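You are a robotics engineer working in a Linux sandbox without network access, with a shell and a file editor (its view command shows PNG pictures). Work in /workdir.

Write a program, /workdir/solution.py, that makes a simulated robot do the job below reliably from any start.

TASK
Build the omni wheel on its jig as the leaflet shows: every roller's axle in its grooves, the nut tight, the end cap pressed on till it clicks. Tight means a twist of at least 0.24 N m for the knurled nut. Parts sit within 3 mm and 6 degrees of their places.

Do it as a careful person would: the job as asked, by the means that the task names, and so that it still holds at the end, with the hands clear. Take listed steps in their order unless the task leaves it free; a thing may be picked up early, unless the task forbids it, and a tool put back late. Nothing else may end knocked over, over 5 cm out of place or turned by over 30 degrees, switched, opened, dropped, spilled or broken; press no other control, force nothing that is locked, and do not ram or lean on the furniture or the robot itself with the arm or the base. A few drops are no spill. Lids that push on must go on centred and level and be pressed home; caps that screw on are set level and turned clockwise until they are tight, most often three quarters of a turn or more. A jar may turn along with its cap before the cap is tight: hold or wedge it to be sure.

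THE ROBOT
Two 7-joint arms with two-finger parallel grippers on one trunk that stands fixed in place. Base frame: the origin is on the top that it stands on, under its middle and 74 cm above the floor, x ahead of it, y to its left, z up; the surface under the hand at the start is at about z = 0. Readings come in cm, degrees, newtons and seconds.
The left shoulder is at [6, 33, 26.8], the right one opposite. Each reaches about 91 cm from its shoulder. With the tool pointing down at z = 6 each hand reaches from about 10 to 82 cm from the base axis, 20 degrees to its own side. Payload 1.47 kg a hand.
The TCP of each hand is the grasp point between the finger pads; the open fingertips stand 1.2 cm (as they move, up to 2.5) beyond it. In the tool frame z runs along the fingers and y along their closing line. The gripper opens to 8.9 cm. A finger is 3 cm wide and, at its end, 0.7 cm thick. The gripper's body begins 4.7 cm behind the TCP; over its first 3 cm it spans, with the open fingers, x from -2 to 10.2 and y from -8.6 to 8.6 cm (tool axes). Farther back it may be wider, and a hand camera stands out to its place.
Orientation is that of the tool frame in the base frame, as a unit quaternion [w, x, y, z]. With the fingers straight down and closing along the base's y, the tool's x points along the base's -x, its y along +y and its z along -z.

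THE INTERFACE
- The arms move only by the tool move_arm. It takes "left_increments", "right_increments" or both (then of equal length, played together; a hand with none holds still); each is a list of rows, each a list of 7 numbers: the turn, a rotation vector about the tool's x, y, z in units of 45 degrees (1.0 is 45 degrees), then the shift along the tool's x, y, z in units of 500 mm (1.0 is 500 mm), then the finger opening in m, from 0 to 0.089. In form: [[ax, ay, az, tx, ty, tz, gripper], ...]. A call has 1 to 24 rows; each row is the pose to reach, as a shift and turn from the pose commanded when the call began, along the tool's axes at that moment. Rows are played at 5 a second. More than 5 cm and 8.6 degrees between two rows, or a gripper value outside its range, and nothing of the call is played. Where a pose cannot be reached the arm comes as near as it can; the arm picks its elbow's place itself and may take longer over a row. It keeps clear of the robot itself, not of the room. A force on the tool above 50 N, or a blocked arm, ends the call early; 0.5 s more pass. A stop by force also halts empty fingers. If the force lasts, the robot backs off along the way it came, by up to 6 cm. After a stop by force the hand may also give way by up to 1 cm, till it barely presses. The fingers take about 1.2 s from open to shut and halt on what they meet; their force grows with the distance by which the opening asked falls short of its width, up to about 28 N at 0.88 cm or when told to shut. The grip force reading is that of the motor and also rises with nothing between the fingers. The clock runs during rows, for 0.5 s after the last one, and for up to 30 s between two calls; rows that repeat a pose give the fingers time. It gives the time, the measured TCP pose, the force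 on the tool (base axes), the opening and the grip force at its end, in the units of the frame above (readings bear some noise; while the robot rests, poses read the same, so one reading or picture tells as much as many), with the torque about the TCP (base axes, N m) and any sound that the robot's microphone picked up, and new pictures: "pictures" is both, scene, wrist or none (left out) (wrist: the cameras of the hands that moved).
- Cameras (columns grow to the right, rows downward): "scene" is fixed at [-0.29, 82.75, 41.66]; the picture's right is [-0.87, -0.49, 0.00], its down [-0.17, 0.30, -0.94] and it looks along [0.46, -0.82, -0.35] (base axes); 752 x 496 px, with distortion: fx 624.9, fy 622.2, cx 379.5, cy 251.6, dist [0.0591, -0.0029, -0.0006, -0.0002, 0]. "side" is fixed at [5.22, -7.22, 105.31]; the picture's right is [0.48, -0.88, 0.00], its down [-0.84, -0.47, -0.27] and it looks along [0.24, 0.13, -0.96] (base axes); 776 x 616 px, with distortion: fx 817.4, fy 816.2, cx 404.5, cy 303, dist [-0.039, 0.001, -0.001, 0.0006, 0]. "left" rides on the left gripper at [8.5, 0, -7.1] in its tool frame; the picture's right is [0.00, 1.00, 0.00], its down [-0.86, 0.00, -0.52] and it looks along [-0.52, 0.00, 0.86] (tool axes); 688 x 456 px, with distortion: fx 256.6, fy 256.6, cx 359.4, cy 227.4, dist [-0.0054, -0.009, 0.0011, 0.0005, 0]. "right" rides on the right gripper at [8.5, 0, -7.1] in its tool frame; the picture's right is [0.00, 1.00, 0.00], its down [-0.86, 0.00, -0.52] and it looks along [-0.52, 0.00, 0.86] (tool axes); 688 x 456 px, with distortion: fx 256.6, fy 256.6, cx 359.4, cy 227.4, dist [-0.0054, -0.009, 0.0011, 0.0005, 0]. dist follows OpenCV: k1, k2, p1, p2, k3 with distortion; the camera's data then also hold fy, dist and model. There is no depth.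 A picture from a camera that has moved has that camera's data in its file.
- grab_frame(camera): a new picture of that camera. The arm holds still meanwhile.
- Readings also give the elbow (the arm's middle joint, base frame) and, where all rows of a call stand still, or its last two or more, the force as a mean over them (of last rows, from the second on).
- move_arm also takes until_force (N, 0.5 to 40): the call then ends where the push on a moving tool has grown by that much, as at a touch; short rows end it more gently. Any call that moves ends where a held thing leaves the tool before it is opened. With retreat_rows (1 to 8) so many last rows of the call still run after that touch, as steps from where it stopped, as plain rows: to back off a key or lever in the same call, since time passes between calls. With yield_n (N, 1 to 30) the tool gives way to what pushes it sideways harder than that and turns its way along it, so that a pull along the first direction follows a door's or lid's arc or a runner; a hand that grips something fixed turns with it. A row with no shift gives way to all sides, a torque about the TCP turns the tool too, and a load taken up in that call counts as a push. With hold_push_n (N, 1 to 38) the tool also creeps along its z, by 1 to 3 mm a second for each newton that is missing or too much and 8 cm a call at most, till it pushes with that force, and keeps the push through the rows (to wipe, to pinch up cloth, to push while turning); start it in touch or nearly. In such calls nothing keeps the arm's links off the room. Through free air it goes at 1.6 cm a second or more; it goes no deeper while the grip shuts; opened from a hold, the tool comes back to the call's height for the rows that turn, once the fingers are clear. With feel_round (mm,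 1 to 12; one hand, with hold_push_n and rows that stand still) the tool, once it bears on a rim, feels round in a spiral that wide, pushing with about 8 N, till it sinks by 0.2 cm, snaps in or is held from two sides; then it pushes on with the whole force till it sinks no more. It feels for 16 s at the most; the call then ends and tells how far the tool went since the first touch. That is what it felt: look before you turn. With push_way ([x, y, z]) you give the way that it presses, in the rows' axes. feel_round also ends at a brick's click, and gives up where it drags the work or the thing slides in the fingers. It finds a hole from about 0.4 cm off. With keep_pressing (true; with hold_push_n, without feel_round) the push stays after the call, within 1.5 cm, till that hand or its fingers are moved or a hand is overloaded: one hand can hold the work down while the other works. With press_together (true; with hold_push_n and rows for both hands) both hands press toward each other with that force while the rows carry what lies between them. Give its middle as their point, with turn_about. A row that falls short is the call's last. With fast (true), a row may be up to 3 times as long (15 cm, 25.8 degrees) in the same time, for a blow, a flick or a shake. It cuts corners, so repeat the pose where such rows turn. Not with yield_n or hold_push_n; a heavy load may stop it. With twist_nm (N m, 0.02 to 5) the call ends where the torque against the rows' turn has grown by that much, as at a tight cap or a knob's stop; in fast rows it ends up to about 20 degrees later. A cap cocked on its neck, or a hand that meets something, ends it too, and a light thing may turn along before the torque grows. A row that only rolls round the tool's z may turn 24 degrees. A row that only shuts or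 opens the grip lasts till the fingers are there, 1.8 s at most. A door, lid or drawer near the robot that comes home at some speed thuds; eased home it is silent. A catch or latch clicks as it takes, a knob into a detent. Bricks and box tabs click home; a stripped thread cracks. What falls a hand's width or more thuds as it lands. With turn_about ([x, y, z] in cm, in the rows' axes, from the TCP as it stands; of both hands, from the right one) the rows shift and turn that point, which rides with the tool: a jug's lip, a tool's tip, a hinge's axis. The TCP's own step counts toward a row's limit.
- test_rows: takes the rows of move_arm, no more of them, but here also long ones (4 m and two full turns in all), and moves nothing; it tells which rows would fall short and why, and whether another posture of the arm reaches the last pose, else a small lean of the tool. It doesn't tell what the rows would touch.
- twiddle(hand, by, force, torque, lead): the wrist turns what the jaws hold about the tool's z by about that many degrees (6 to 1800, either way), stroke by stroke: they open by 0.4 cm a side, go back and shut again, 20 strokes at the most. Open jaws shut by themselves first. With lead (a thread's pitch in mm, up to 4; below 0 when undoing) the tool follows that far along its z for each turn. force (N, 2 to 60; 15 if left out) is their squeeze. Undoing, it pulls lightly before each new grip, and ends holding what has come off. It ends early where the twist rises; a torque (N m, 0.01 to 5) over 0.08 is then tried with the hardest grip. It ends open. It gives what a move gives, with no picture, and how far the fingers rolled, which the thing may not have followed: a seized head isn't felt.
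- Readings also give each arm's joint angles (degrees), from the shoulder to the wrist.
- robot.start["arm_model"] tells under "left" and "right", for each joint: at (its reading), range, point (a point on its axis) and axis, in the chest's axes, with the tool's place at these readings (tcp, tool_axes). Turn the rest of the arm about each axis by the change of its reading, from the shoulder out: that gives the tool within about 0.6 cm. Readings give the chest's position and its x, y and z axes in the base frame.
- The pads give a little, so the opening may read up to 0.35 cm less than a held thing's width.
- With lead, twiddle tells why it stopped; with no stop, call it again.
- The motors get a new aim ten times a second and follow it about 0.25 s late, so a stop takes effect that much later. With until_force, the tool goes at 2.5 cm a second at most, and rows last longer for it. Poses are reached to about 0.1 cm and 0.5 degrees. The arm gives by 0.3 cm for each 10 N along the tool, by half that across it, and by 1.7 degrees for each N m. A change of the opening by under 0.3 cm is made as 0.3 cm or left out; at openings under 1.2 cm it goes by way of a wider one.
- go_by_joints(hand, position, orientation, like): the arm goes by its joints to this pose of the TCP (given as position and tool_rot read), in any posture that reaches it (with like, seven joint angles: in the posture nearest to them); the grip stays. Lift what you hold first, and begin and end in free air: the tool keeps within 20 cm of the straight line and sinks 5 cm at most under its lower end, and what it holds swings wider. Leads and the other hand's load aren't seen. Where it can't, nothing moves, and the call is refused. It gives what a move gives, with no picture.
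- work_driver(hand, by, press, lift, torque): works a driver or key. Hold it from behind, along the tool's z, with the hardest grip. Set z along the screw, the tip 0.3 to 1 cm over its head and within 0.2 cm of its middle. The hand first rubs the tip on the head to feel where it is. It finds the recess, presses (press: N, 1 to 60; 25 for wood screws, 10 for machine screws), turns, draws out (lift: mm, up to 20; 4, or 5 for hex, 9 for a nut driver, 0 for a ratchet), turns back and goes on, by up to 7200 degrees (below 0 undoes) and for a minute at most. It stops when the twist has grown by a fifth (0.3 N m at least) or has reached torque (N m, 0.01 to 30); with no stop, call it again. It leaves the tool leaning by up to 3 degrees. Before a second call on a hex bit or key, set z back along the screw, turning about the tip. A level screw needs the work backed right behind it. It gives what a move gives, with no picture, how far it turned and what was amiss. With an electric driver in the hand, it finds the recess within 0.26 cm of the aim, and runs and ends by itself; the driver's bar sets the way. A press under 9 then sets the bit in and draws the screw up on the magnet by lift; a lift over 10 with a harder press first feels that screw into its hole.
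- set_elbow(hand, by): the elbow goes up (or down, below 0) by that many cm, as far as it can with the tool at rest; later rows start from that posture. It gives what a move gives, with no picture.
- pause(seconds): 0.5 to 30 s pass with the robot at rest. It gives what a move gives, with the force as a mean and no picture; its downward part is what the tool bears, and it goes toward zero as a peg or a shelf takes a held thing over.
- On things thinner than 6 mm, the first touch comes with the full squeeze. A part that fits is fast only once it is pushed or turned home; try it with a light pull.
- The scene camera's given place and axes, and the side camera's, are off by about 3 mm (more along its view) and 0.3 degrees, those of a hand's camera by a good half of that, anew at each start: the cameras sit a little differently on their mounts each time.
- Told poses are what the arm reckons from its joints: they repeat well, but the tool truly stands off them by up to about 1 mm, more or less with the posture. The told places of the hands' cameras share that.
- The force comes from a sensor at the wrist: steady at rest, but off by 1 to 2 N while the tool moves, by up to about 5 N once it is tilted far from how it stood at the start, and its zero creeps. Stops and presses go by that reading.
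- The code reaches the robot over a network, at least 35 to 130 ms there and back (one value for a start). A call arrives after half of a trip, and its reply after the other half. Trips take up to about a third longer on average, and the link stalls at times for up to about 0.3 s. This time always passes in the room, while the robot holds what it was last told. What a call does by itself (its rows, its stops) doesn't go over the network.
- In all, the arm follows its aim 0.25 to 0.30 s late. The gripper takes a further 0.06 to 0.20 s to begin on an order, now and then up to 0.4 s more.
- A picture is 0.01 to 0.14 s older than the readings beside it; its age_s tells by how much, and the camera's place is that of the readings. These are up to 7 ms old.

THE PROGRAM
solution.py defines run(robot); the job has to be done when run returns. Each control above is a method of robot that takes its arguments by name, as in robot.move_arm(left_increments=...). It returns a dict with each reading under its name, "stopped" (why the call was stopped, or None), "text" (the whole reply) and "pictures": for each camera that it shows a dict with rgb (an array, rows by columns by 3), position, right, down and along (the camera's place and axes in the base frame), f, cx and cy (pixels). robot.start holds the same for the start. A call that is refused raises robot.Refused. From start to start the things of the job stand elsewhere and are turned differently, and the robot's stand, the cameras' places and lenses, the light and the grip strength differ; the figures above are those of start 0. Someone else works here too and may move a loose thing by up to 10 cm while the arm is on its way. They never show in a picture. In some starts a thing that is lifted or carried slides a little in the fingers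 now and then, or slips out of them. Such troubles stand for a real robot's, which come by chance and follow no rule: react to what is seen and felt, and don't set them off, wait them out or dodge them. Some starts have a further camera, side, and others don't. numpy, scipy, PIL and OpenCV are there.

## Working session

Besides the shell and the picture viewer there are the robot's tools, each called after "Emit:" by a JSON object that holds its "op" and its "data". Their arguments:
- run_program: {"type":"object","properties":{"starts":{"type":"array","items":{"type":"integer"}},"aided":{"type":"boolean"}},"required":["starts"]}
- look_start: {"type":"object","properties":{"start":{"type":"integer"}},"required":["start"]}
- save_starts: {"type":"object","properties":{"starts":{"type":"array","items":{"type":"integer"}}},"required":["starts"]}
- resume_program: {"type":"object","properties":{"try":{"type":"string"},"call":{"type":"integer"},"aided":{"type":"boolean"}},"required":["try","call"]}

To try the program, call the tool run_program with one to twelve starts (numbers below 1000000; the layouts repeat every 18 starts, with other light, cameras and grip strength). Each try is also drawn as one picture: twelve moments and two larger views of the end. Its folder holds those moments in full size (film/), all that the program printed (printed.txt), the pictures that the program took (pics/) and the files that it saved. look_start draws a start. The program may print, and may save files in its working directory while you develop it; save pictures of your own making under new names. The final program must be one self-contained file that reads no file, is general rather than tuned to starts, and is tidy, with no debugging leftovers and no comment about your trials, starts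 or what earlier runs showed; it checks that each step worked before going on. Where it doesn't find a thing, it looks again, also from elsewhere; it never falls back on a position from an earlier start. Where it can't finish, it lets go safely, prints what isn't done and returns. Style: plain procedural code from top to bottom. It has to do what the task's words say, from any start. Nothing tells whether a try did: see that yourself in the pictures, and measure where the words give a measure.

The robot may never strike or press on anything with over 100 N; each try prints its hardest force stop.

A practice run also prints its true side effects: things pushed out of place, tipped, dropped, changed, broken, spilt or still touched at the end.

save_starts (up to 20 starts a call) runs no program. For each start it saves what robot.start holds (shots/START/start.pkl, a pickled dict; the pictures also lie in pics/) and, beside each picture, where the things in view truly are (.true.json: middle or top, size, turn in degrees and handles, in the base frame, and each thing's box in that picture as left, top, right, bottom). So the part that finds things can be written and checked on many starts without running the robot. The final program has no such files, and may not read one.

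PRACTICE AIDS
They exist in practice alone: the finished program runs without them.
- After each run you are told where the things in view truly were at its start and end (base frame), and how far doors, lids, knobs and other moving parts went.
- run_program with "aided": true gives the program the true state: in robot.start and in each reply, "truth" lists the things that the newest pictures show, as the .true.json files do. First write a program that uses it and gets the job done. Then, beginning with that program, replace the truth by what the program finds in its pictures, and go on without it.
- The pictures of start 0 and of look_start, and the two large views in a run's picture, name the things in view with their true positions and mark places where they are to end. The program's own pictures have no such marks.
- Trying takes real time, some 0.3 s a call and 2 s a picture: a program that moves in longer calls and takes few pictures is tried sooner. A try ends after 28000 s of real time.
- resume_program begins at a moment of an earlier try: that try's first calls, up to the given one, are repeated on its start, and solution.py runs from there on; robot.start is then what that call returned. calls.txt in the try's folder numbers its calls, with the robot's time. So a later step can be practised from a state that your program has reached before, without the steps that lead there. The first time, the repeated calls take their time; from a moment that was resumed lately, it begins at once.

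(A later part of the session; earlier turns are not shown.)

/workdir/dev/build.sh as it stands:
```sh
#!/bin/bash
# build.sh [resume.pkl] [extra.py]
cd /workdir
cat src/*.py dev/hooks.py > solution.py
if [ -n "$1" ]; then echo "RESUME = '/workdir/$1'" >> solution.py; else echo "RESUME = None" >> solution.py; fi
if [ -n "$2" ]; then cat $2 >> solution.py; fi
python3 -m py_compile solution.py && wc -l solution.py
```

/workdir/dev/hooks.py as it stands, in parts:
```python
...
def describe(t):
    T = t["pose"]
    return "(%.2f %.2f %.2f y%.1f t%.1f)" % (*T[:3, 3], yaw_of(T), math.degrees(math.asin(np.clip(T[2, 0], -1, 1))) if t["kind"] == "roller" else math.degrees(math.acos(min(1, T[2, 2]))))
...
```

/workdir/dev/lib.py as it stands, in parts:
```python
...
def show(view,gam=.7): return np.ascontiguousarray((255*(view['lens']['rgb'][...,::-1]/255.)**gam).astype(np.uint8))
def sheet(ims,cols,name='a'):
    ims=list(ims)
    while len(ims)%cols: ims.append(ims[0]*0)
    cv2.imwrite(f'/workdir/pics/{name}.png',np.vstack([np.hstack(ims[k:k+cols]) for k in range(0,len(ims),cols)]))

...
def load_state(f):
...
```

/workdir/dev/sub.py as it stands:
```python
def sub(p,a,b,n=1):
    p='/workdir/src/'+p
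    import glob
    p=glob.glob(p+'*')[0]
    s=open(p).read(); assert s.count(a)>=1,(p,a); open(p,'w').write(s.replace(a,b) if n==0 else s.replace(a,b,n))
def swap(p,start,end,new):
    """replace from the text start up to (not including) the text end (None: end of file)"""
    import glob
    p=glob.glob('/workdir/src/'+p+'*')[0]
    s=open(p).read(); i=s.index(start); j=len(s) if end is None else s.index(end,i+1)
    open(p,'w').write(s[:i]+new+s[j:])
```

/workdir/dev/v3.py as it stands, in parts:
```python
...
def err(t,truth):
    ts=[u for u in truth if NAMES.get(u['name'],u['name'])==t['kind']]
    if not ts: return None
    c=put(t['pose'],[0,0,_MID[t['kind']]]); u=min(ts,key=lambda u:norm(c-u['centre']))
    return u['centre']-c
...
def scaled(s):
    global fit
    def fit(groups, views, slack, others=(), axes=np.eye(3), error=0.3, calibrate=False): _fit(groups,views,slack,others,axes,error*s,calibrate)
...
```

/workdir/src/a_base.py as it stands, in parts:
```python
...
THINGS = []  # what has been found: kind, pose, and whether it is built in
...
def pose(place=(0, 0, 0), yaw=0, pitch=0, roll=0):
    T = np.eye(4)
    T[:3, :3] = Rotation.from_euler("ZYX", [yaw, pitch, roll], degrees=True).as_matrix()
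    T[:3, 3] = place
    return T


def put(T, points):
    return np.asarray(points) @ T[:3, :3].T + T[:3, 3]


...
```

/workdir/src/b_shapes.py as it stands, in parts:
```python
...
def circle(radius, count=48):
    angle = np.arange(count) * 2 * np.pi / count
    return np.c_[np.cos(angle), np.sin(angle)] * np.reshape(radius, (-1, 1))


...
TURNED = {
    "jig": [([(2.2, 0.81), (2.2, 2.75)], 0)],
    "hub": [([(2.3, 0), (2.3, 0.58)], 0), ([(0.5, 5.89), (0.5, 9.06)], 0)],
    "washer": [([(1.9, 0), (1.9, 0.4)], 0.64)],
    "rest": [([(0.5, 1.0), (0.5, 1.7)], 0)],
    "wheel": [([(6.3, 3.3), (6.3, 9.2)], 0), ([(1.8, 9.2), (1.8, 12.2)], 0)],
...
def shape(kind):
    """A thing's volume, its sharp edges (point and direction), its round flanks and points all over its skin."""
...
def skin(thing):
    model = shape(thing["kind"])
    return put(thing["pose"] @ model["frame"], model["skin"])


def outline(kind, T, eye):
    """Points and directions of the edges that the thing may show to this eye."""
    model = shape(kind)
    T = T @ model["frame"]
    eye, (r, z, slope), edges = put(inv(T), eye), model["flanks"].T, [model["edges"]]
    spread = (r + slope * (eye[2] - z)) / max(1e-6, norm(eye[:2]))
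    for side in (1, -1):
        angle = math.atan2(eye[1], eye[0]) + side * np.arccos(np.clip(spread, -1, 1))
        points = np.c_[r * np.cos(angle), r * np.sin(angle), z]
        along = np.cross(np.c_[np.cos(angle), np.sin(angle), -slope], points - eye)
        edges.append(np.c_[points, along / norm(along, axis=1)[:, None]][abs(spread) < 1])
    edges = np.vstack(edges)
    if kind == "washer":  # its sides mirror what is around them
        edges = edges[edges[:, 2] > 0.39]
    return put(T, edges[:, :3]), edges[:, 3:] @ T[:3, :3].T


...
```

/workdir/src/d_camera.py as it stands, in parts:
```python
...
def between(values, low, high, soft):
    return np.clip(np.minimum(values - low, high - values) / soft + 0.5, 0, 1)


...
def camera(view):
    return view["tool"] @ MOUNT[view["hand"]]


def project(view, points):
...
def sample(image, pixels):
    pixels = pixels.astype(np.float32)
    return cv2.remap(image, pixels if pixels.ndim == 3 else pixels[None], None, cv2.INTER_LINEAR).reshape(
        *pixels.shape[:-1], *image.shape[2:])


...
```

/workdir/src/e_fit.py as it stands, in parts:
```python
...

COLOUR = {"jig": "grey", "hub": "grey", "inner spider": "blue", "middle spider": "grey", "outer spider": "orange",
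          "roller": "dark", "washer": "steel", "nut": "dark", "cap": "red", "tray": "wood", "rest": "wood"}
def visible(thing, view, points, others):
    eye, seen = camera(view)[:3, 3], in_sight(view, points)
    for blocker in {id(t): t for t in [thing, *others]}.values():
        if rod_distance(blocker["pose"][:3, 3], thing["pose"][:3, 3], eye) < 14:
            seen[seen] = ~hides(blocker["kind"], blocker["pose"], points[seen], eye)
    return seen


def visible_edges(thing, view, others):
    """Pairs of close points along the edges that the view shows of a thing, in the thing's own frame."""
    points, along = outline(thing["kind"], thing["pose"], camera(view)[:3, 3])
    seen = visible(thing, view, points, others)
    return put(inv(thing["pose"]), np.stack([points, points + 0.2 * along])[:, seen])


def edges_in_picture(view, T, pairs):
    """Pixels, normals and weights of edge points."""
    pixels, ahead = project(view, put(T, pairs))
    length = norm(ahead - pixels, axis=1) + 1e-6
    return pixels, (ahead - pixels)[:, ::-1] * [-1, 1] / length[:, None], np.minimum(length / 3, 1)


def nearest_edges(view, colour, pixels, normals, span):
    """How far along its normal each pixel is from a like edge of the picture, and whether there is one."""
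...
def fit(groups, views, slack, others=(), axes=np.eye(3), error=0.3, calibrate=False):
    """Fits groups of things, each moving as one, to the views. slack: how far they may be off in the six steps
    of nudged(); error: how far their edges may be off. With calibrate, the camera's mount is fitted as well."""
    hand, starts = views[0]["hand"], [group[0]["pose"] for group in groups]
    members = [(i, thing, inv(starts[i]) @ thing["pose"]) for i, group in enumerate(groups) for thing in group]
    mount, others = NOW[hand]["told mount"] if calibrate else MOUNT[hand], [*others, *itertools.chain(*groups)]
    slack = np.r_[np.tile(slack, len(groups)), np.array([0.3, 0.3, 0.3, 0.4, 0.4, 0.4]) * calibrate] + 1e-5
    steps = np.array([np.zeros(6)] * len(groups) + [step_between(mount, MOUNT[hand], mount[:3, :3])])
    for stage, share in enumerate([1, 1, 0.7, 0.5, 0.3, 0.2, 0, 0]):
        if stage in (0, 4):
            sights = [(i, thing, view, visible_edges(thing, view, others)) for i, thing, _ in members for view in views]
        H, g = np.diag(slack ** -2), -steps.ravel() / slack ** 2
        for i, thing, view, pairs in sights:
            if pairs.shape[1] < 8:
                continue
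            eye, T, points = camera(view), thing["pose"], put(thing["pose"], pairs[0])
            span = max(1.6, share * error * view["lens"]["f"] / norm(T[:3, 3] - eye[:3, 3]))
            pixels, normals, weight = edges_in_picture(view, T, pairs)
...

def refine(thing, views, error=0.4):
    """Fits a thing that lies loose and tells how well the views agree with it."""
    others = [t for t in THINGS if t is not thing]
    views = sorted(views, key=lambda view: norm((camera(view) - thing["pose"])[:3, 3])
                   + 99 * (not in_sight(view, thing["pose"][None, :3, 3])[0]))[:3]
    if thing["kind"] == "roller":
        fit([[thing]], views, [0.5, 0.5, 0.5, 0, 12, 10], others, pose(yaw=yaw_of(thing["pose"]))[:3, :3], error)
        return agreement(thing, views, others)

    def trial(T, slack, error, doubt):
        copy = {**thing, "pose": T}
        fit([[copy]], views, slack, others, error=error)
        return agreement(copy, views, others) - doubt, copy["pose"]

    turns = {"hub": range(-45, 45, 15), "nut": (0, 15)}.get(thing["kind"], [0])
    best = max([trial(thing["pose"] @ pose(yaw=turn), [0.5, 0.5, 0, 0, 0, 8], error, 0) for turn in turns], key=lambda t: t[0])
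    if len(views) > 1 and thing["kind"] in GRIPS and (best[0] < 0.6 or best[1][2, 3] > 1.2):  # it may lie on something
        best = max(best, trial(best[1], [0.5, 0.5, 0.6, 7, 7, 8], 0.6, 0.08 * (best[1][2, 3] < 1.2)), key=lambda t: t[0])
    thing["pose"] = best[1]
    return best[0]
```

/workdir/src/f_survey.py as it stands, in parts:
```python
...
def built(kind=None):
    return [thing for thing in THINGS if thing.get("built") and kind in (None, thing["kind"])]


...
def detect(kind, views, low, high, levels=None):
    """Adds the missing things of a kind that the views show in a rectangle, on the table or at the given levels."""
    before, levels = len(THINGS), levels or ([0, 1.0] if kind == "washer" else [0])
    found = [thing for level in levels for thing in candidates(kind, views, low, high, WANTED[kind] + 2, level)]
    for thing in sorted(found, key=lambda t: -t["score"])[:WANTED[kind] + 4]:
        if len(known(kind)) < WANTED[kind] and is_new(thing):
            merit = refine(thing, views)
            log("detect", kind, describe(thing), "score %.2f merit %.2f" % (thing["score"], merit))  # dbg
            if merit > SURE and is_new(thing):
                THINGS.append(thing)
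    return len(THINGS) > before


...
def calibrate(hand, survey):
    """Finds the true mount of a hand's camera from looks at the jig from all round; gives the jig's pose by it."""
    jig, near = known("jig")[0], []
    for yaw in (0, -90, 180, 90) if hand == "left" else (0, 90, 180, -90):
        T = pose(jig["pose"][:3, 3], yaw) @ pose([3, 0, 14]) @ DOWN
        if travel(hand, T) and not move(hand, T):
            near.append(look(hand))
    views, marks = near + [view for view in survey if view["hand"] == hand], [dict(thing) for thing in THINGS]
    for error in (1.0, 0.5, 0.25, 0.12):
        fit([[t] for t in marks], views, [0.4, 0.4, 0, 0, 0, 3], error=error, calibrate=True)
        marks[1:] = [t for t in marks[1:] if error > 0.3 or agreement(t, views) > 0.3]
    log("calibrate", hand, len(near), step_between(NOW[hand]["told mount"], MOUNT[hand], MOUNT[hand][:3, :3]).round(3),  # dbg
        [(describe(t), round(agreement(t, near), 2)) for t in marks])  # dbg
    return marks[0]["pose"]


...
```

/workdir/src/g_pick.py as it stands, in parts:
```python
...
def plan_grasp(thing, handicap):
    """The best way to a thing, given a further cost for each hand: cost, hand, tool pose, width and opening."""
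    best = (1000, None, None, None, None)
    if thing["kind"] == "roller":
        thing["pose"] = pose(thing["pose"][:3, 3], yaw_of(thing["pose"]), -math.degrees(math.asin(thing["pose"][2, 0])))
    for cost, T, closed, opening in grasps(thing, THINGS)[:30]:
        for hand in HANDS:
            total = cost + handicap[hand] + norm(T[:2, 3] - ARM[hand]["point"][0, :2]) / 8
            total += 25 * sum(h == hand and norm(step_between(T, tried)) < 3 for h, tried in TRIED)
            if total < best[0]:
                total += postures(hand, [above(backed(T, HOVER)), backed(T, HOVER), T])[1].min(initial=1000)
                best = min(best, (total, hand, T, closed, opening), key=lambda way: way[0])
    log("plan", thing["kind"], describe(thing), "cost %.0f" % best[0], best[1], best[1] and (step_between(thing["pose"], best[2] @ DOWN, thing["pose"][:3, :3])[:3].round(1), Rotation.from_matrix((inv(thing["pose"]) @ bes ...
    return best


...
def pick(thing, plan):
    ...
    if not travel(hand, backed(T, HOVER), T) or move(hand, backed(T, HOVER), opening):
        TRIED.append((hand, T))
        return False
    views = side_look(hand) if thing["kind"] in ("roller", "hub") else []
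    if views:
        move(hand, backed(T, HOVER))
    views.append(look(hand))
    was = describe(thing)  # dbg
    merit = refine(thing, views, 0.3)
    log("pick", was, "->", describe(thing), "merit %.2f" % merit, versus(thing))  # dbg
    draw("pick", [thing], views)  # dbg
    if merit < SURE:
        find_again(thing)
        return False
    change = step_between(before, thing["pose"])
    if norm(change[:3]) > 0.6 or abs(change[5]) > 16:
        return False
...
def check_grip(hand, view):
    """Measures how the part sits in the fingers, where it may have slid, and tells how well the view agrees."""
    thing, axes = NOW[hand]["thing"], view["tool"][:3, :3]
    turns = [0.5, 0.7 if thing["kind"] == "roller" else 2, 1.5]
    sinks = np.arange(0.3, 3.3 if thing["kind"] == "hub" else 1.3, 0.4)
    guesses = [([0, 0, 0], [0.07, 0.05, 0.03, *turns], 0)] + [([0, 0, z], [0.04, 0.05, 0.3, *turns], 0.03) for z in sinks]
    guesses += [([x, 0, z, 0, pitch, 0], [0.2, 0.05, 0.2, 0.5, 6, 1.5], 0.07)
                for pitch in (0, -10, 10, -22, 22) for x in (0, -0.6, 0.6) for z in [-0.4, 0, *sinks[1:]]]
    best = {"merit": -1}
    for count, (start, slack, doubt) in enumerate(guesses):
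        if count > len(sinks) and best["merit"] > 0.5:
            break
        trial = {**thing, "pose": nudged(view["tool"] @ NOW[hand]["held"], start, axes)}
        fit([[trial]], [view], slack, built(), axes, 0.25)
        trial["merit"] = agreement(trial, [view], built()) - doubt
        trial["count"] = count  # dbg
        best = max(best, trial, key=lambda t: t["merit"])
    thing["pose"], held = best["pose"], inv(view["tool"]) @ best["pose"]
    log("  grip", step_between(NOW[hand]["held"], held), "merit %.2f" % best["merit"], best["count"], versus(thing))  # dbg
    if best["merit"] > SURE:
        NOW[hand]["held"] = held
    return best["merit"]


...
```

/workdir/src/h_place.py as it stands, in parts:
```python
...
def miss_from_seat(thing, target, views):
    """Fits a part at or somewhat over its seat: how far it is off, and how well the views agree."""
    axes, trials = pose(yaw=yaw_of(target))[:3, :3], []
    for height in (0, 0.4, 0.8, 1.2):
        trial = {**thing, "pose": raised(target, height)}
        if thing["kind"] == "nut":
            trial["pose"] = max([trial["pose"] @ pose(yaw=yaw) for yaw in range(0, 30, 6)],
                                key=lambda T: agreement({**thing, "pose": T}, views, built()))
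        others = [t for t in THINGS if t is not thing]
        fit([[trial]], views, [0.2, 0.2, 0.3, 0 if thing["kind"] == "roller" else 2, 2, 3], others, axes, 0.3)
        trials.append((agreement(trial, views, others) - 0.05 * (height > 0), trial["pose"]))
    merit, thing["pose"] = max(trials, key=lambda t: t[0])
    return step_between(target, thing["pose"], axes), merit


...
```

```bash
cd /workdir && cat > /tmp/t.py <<'E'
exec(open('/workdir/dev/v3.py').read().split('if __'+'name__')[0])
scaled(2.4)
ims=[]
def crop(v,t,txt):
    P=project(v,put(t['pose'],visible_edges(t,v,THINGS)[0])); lo,hi=P.min(0),P.max(0); mid=(lo+hi)/2; s=400/max(60,max(hi-lo)+20)
    A=np.array([[s,0,200-s*mid[0]],[0,s,200-s*mid[1]]]); im=cv2.warpAffine(show(v),A,(400,400),flags=cv2.INTER_CUBIC)
    for p in P: cv2.circle(im,tuple(np.round((p*s+A[:,2])*8).astype(int)),6,(0,255,0),-1,16,3)
    cv2.putText(im,txt,(5,20),0,.5,(0,0,255),2); return im
for f in sorted(glob.glob('/workdir/runs/011_*/d*_pick.pkl')+glob.glob('/workdir/runs/011_*/d*_insert.pkl')):
    d=pickle.load(open(f,'rb'))
    if d['things'][0]['kind']!='hub': continue
    views,things,truth=load_state(f); t=things[0]
    if 'pick' in f: m=refine(t,views,0.3)
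    else: m=check_grip(views[0]['hand'],views[0])
    v=views[-1]
    pairs=visible_edges(t,v,THINGS); px,n,w=edges_in_picture(v,t['pose'],pairs); miss,found=nearest_edges(v,'grey',px,n,2)
    pts=skin(t)[:500]; ray=camera(v)[:3,3]-pts; pts=pts[visible(t,v,pts+.3*ray/norm(ray,axis=1)[:,None],THINGS)]
    print(f[14:],'%.2f'%m,err(t,truth),'edge %.2f'%(w@(found*between(miss,-1.1,1.1,.6))/w.sum()),'tint grey %.2f steel %.2f'%tuple(sample(v['colours'][c],project(v,pts)).mean() for c in ('grey','steel')))
    if m<.6: ims.append(crop(v,t,f[18:-4]+' %.2f'%m))
sheet(ims[:12],4)
E
python3 /tmp/t.py
```

```text
011_start0/d100_pick.pkl 0.56 [-0.03 -0.03 -0.03] edge 0.52 tint grey 0.87 steel 0.89
011_start0/d111_insert.pkl 0.68 [-0.1  -0.22  0.1 ] edge 0.69 tint grey 0.51 steel 0.75
011_start0/d114_insert.pkl 0.74 [-0.11 -0.16 -0.09] edge 0.77 tint grey 0.49 steel 0.71
011_start11/d055_pick.pkl 0.63 [-0.05 -0.03 -0.03] edge 0.59 tint grey 0.73 steel 0.80
011_start11/d066_insert.pkl 0.35 [-0.01  0.   -0.08] edge 0.61 tint grey 0.29 steel 0.61
011_start11/d069_insert.pkl 0.35 [-0.08 -0.04 -0.  ] edge 0.65 tint grey 0.27 steel 0.62
011_start13/d078_pick.pkl 0.60 [-0.07  0.03 -0.03] edge 0.55 tint grey 0.79 steel 0.84
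011_start13/d089_insert.pkl 0.70 [-0.04 -0.02 -0.25] edge 0.72 tint grey 0.67 steel 0.89
011_start13/d092_insert.pkl 0.70 [-0.03  0.   -0.16] edge 0.71 tint grey 0.67 steel 0.90
011_start16/d122_pick.pkl 0.36 [-0.02  0.01 -0.02] edge 0.40 tint grey 0.82 steel 0.85
011_start16/d137_pick.pkl 0.62 [ 0.12  0.08 -0.03] edge 0.64 tint grey 0.97 steel 0.98
011_start16/d148_insert.pkl 0.59 [ 0.05  0.11 -0.16] edge 0.61 tint grey 0.58 steel 0.70
011_start16/d151_insert.pkl 0.54 [ 0.4   0.03 -0.41] edge 0.55 tint grey 0.66 steel 0.75
011_start7/d141_pick.pkl 0.69 [-0.05  0.   -0.03] edge 0.65 tint grey 0.77 steel 0.89
011_start7/d152_insert.pkl 0.40 [-0.18  0.09 -0.09] edge 0.67 tint grey 0.31 steel 0.56
011_start7/d155_insert.pkl 0.46 [-0.08  0.04 -0.07] edge 0.70 tint grey 0.33 steel 0.59
011_start8/d054_pick.pkl 0.68 [-0.07  0.02 -0.03] edge 0.64 tint grey 0.81 steel 0.86
011_start8/d065_insert.pkl 0.69 [-0.03 -0.07 -0.2 ] edge 0.70 tint grey 0.66 steel 0.89
011_start8/d068_insert.pkl 0.68 [-0.   -0.06 -0.29] edge 0.70 tint grey 0.58 steel 0.86
```

View /workdir/pics/a.png

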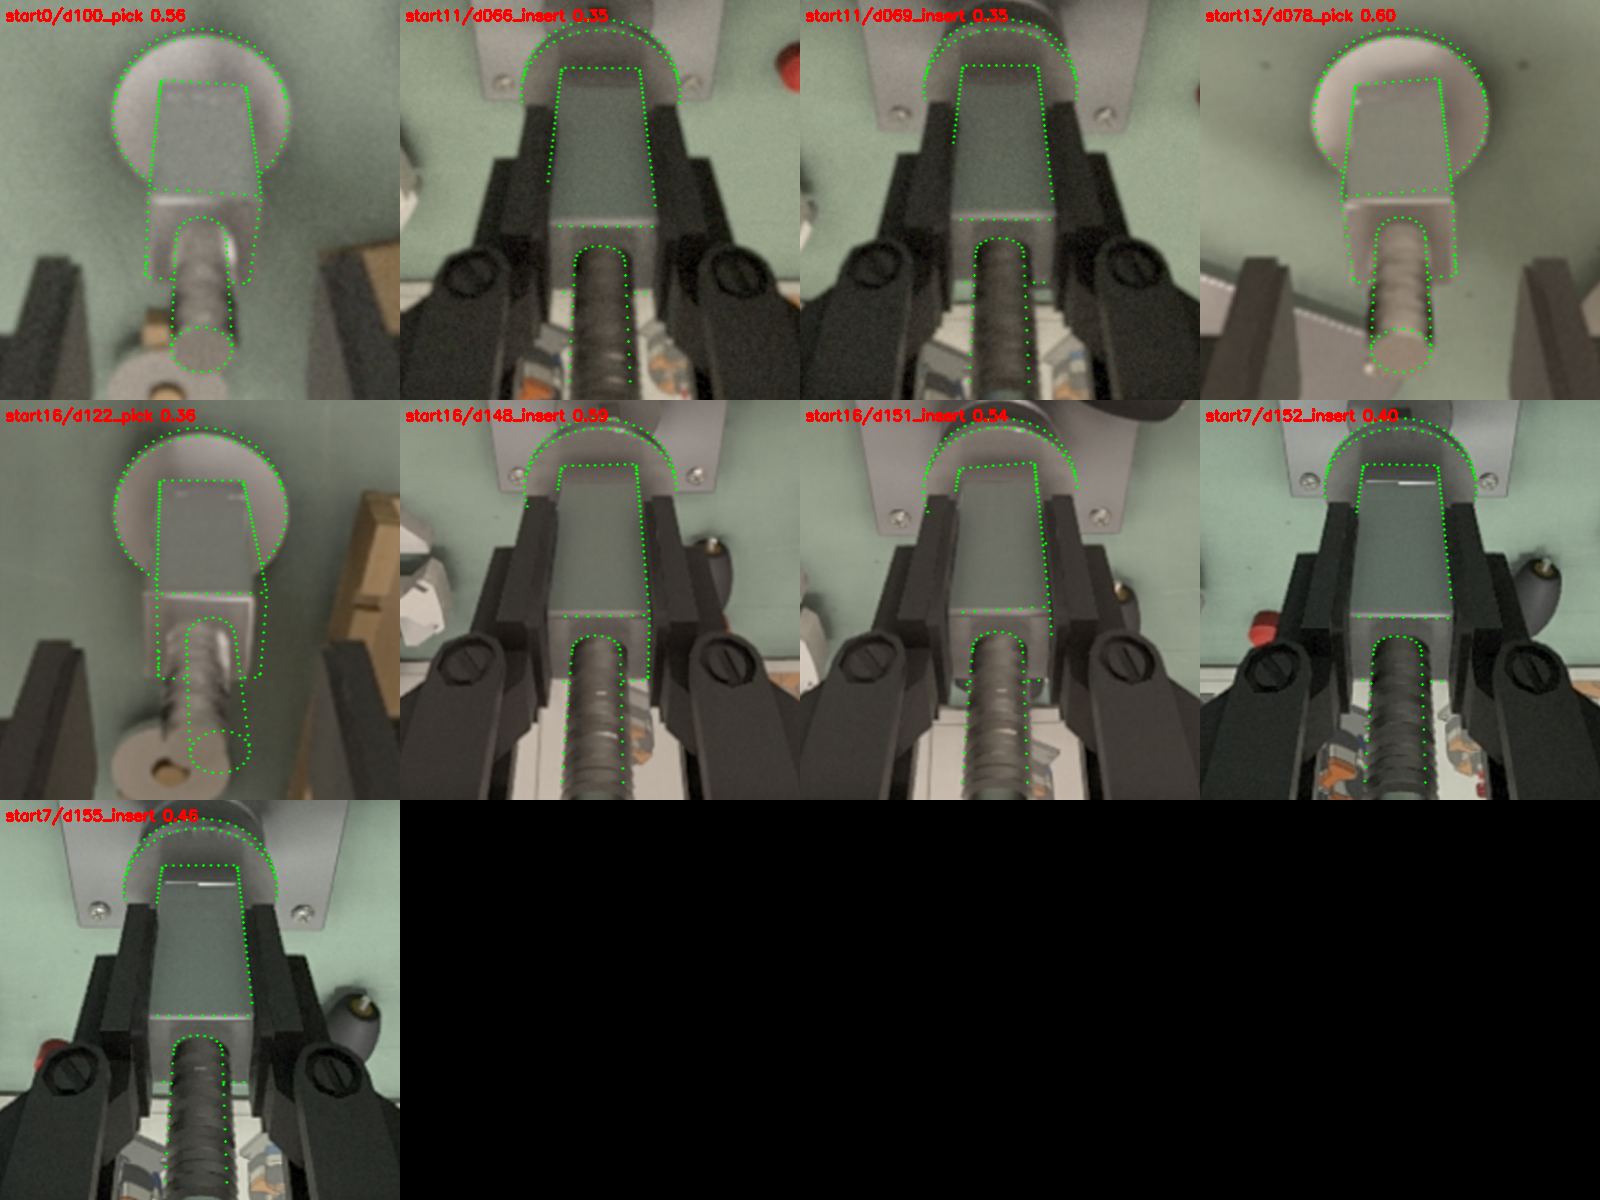

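```bash
cd /workdir && cat > /tmp/e.py <<'E'
exec(open('/workdir/dev/sub.py').read())
sub('b_shapes','''    if kind == "washer":  # its sides mirror what is around them
        edges = edges[edges[:, 2] > 0.39]
''','''    if kind in ("washer", "hub"):  # steel mirrors what is around it, which wipes out the edges at its foot
        edges = edges[(edges[:, 2] > 0.39) & ((edges[:, 2] > 0.8) | (norm(edges[:, :2], axis=1) > 1.6) | (kind == "washer"))]
''')
sub('e_fit','"hub": "grey"','"hub": "steel"')
sub('e_fit','''    for stage, share in enumerate([1, 1, 0.7, 0.5, 0.3, 0.2, 0, 0]):
        if stage in (0, 4):''','''    for stage, share in enumerate([2.3, 2.3, 1.6, 1.1, 0.8, 0.5, 0.3, 0.2, 0, 0]):
        if stage in (0, 5):''')
sub('e_fit','''0.6, 0.08 * (best[1][2, 3] < 1.2))''','''0.4, 0.15 * (best[1][2, 3] < 1.2))''')
sub('e_fit','def refine(thing, views, error=0.4):','def refine(thing, views):')
sub('e_fit','''[:3, :3], error)''','''[:3, :3])''')
sub('e_fit','''def trial(T, slack, error, doubt):''','''def trial(T, slack, doubt):''')
sub('e_fit','''others, error=error)''','''others)''')
sub('e_fit','''8], error, 0)''','''8], 0)''')
sub('e_fit','''8], 0.4, 0.15''','''8], 0.15''')
sub('g_pick','refine(thing, views, 0.3)','refine(thing, views)')
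sub('g_pick','built(), axes, 0.25)','built(), axes, 0.15)')
sub('g_pick','*turns], 0.03) for z','*turns], 0.05) for z')
sub('g_pick','0.5, 6, 1.5], 0.07)','0.5, 6, 1.5], 0.09)')
sub('f_survey','''(1.0, 0.5, 0.25, 0.12):''','''(0.45, 0.25, 0.12):''')
sub('f_survey','''if error > 0.3 or''','''if error > 0.4 or''')
sub('h_place','others, axes, 0.3)','others, axes, 0.2)')
E
python3 /tmp/e.py; ls dev; cat > /tmp/t.py <<'E'
exec(open('/workdir/dev/v3.py').read().split('if __'+'name__')[0])
fs=[f for f in sorted(glob.glob('/workdir/runs/01*/d*_pick.pkl')+glob.glob('/workdir/runs/01*/d*_insert.pkl')) if pickle.load(open(f,'rb'))['things'][0]['kind']=='washer']
for r,b in ((1.9,.64),(1.86,.64),(1.82,.64),(1.86,.6),(1.86,.68)):
    TURNED['washer']=[([(r,0),(r,.4)],b)]; shape.cache_clear(); out=[];ms=[]
    for f in fs:
        views,things,truth=load_state(f); t=things[0]
        if 'pick' in f:
            t['pose']=pose([*t['pose'][:2,3],1.0]); ms.append(refine(t,views))
        else:
            m=check_grip(views[0]['hand'],views[0]); out.append('%.2f %s'%(m,views[0]['tool'][:3,:3].T@err(t,truth)))
    print(r,b,np.mean(ms),out)
E
python3 /tmp/t.py
```

```text
base.py
build.sh
c1.py
c2.py
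c3.py
cal.py
cal2.py
cat.py
e1.py
e2.py
e3.py
e4.py
ev.py
g1.py
he5.pkl
hooks.py
k1.py
k2.py
k3.py
k4.py
kin.py
lib.py
m1.py
m2.py
m3.py
m4.py
m5.py
meas.py
r1.py
r2.py
rect.py
sheet.py
show.py
sub.py
t1.py
t2.py
t3.py
t4.py
t5.py
t6.py
t7.py
t8.py
t9.py
v1.py
v2.py
v3.py
w1.py
w2.py
w3.py
x1.py
1.9 0.64 0.6985630610363865 ['0.84 [ 0.04 -0.01  0.03]', '0.91 [ 0.09  0.01 -0.08]', '0.92 [ 0.03  0.02 -0.03]', '0.83 [-0.14 -0.12  0.07]', '0.76 [-0.   -0.04  0.  ]', '0.82 [0.03 0.03 0.03]', '0.75 [0.01 0.03 0.04]', '0.73 [-0.05 -0.05 -0.04]']
1.86 0.64 0.6293097653157974 ['0.79 [ 0.02 -0.01  0.04]', '0.89 [ 0.07  0.01 -0.06]', '0.90 [ 0.01  0.01 -0.01]', '0.83 [-0.16 -0.12  0.09]', '0.73 [-0.02 -0.04  0.02]', '0.79 [0.02 0.03 0.05]', '0.72 [-0.    0.03  0.05]', '0.73 [-0.07 -0.05 -0.03]']
1.82 0.64 0.7281212244297234 ['0.73 [ 0.03 -0.01  0.04]', '0.84 [ 0.06  0.01 -0.06]', '0.91 [-0.    0.02  0.  ]', '0.81 [-0.17 -0.12  0.1 ]', '0.65 [-0.02 -0.04  0.01]', '0.72 [0.01 0.03 0.04]', '0.70 [-0.    0.04  0.06]', '0.67 [-0.07 -0.06 -0.03]']
1.86 0.6 0.7042384313459273 ['0.80 [ 0.01 -0.02  0.06]', '0.82 [ 0.06 -0.   -0.06]', '0.87 [ 0.    0.01 -0.01]', '0.81 [-0.17 -0.11  0.1 ]', '0.73 [-0.03 -0.05  0.03]', '0.77 [0.01 0.02 0.05]', '0.65 [-0.01  0.01  0.06]', '0.72 [-0.07 -0.06 -0.03]']
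1.86 0.68 0.5621152599250389 ['0.68 [ 0.02 -0.03  0.03]', '0.82 [ 0.07  0.   -0.07]', '0.83 [ 0.01  0.01 -0.02]', '0.77 [-0.15 -0.12  0.08]', '0.62 [-0.03 -0.07  0.01]', '0.66 [ 0.01 -0.    0.04]', '0.62 [-0.    0.02  0.05]', '0.68 [-0.06 -0.06 -0.04]']
```

```bash
cd /workdir && cat > /tmp/t.py <<'E'
exec(open('/workdir/dev/v3.py').read().split('if __'+'name__')[0])
fs=[f for f in sorted(glob.glob('/workdir/runs/01*/d*_pick.pkl')) if pickle.load(open(f,'rb'))['things'][0]['kind']=='washer']
for f in fs:
    views,things,truth=load_state(f); t=things[0]; was=describe(t);e0=err(t,truth)
    t['pose']=pose([*t['pose'][:2,3],1.0]); m=refine(t,views); print(f[14:],was,e0,describe(t),'%.2f'%m,err(t,truth))
E
python3 /tmp/t.py; head -30 dev/t5.py dev/t6.py dev/t7.py
```

```text
011_start0/d493_pick.pkl (43.61 19.73 1.00 y-0.0 t0.0) [-0.01 -0.03 -0.  ] (43.61 19.74 1.00 y0.0 t0.0) 0.96 [-0.01 -0.04 -0.  ]
011_start0/d517_pick.pkl (26.15 -8.99 -0.00 y-45.0 t0.0) [0.25 0.19 0.  ] (26.19 -8.78 1.00 y-0.0 t0.0) 0.15 [ 0.21 -0.02 -1.  ]
011_start0/d528_pick.pkl (26.18 -8.77 1.00 y-0.1 t0.0) [ 0.22 -0.03 -1.  ] (25.98 -8.78 1.00 y-0.0 t0.0) 0.40 [ 0.42 -0.02 -1.  ]
011_start0/d541_pick.pkl (26.15 -8.76 1.00 y-0.1 t0.0) [ 0.25 -0.04 -1.  ] (25.97 -8.71 1.00 y-0.0 t0.0) 0.38 [ 0.43 -0.09 -1.  ]
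011_start0/d554_pick.pkl (26.21 -8.70 1.00 y0.1 t0.0) [ 0.19 -0.1  -1.  ] (26.04 -8.53 1.00 y-0.0 t0.0) 0.41 [ 0.36 -0.27 -1.  ]
011_start0/d565_pick.pkl (26.26 -8.65 1.00 y0.2 t0.0) [ 0.14 -0.15 -1.  ] (26.00 -8.37 1.00 y-0.0 t0.0) 0.61 [ 0.4  -0.43 -1.  ]
011_start0/d578_pick.pkl (26.32 -8.59 1.00 y0.3 t0.0) [ 0.08 -0.21 -1.  ] (26.13 -8.24 1.00 y0.0 t0.0) 0.60 [ 0.27 -0.56 -1.  ]
011_start0/d591_pick.pkl (26.63 -8.55 1.00 y0.7 t0.0) [-0.23 -0.25 -1.  ] (26.89 -8.29 1.00 y0.0 t0.0) 0.61 [-0.49 -0.51 -1.  ]
011_start13/d474_pick.pkl (39.18 17.15 1.00 y0.0 t0.0) [-0.08 -0.05 -0.  ] (39.18 17.14 1.00 y0.0 t0.0) 0.90 [-0.08 -0.04 -0.  ]
011_start13/d484_pick.pkl (39.20 17.14 1.00 y-0.0 t0.0) [-0.1  -0.04  0.  ] (39.19 17.13 1.00 y0.0 t0.0) 0.90 [-0.09 -0.03 -0.  ]
011_start13/d494_pick.pkl (39.22 17.10 1.00 y-0.0 t0.0) [-0.12 -0.    0.  ] (39.22 17.10 1.00 y0.0 t0.0) 0.85 [-0.12  0.   -0.  ]
011_start13/d504_pick.pkl (39.18 17.11 1.00 y0.0 t0.0) [-0.08 -0.01 -0.  ] (39.18 17.10 1.00 y0.0 t0.0) 0.89 [-0.08 -0.   -0.  ]
011_start13/d514_pick.pkl (39.19 17.08 1.00 y-0.0 t0.0) [-0.09  0.02 -0.  ] (39.20 17.08 1.00 y0.0 t0.0) 0.89 [-0.1   0.02 -0.  ]
011_start13/d524_pick.pkl (39.17 17.12 1.00 y-0.0 t0.0) [-0.07 -0.02  0.  ] (39.17 17.12 1.00 y0.0 t0.0) 0.88 [-0.07 -0.02 -0.  ]
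011_start13/d534_pick.pkl (39.21 17.12 1.00 y-0.0 t0.0) [-0.11 -0.02 -0.  ] (39.20 17.12 1.00 y0.0 t0.0) 0.88 [-0.1  -0.02 -0.  ]
011_start13/d558_pick.pkl (37.75 -3.39 0.00 y-45.0 t0.0) [-0.05 -0.01 -0.  ] (37.49 -3.78 1.00 y-0.0 t0.0) 0.52 [ 0.21  0.38 -1.  ]
011_start8/d533_pick.pkl (38.77 9.08 1.00 y0.0 t0.0) [-0.07 -0.08  0.  ] (38.77 9.09 1.00 y0.0 t0.0) 0.95 [-0.07 -0.09 -0.  ]
011_start8/d558_pick.pkl (37.10 -15.57 0.00 y-45.0 t0.0) [-0.1   0.07 -0.  ] (36.94 -15.00 1.00 y-0.0 t0.0) 0.62 [ 0.06 -0.5  -1.  ]
011_start8/d568_pick.pkl (36.95 -15.36 1.00 y0.0 t0.0) [ 0.05 -0.14 -1.  ] (36.89 -14.98 1.00 y-0.0 t0.0) 0.63 [ 0.11 -0.52 -1.  ]
011_start8/d581_pick.pkl (36.90 -15.35 1.00 y0.0 t0.0) [ 0.1  -0.15 -1.  ] (36.72 -15.03 1.00 y0.0 t0.0) 0.64 [ 0.28 -0.47 -1.  ]
011_start8/d594_pick.pkl (37.05 -15.26 1.00 y0.3 t0.0) [-0.05 -0.24 -1.  ] (37.08 -14.93 1.00 y0.0 t0.0) 0.64 [-0.08 -0.57 -1.  ]
011_start8/d607_pick.pkl (37.22 -15.19 1.00 y0.4 t0.0) [-0.22 -0.31 -1.  ] (37.36 -15.02 1.00 y0.0 t0.0) 0.58 [-0.36 -0.48 -1.  ]
011_start8/d617_pick.pkl (36.86 -15.50 1.00 y-0.0 t0.0) [ 0.14  0.   -1.  ] (36.89 -15.01 1.00 y0.0 t0.0) 0.69 [ 0.11 -0.49 -1.  ]
011_start8/d627_pick.pkl (36.80 -15.56 1.00 y-0.0 t0.0) [ 0.2   0.06 -1.  ] (36.89 -15.01 1.00 y-0.0 t0.0) 0.66 [ 0.11 -0.49 -1.  ]
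012_start0/d493_pick.pkl (43.64 19.72 1.00 y0.0 t0.0) [-0.04 -0.02 -0.  ] (43.64 19.72 1.00 y0.0 t0.0) 0.96 [-0.04 -0.02 -0.  ]
016_start11/d517_pick.pkl (43.59 23.47 1.00 y0.0 t0.0) [ 0.01  0.03 -0.  ] (43.59 23.47 1.00 y0.0 t0.0) 0.96 [ 0.01  0.03 -0.  ]
==> dev/t5.py <==
from lib import *
import lib
def why(hand, poses):
    start = joints(hand)
    Q,C=postures(hand, poses)
    print(hand,'start',start,'other',joints(other(hand)),len(Q))
    for q,c in list(zip(Q,C))[:6]:
        way = start + np.linspace(0, 1, 21)[:, None] * (q - start)
        a=arm_clearance(hand, way); b=gap_between_arms(hand, way, joints(other(hand)))
        print('  ',q.round(0),'c%.0f'%c,'room min %.1f@%d end %.1f'%(a.min(),a.argmin(),a[-1]),'arms min %.1f@%d end %.1f'%(b.min(),b.argmin(),b[-1]),'h %.1f'%forward(hand, way)[2][:, 2].min())
for f,kind,xy in (('010_start0/c428.pkl','roller',(5.85,13.65)),('010_start13/c107.pkl','inner spider',(5.9,-16.6))):
    load_state(f)
    t=min(known(kind),key=lambda t:norm(t['pose'][:2,3]-xy)); t['failed']=[]
    c,hand,T,o=plan_grasp(t,THINGS)
    why(hand,[above(backed(T,HOVER)),backed(T,HOVER),T])

==> dev/t6.py <==
from lib import *
for f in ('010_start8/c047.pkl','010_start13/c048.pkl'):
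    load_state(f)
    for t in loose():
        t0=time.time(); w=in_the_way(t); p=plan_grasp(t,{'left':0,'right':0}); print('   way',w,'%.1fs'%(time.time()-t0))
    NOW['right']['thing']=loose('roller')[0]; print([s[:2].tolist() for s in free_spots('right')])

==> dev/t7.py <==
from lib import *
load_state('010_start8/c047.pkl')
hand='right'
for r in (14,16,18,20,22,24):
  for z in (2.5,8,20):
    T=pose([6+r*np.cos(-.67),-33+r*np.sin(-.67),z],-38+180)@DOWN
    T2=pose([6+r*np.cos(-.67),-33+r*np.sin(-.67),z],-38)@DOWN
    out=[]
    for TT in (T,T2):
        seeds=np.array([[-38+s,l,-s*k,130,-.3*s,70,roll] for s in range(-100,101,20) for l,k in ((-20,1),(20,1),(-50,.7)) for roll in (-100,100)],float)
        q,ok=reach(hand,seeds,TT,60); q=q[ok]
        if len(q):
            g=arm_clearance(hand,q); i=np.argmax(g-q[:,3]*.1)
            out.append('%s gap %.1f minJ4 %.0f'%(q[i].round(),g[i],q[:,3].min()))
    print(r,z,out)
allp=[]
for f in SURVEYS:
    d=pickle.load(open(f,'rb')); tr={}
    for v in d['views']:
        for t in v['truth']: tr[(t['name'],tuple(t['centre']))]=t
    for (n,c) in tr:
        if n in ('roller holder','leaflet','washer rest'): continue
        dl,dr=norm(np.array(c[:2])-[6,33]),norm(np.array(c[:2])-[6,-33])
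        if (min(dl,dr)<24 and max(dl,dr)>62): print(f.split('/')[-2],n,c,round(dl),round(dr))
```

```bash
cd /workdir && df -h . | tail -1 && du -sh runs && dev/build.sh
```

```text
/dev/vda        252G  3.4G   78G   5% /
1.9G	runs
1575 solution.py
```

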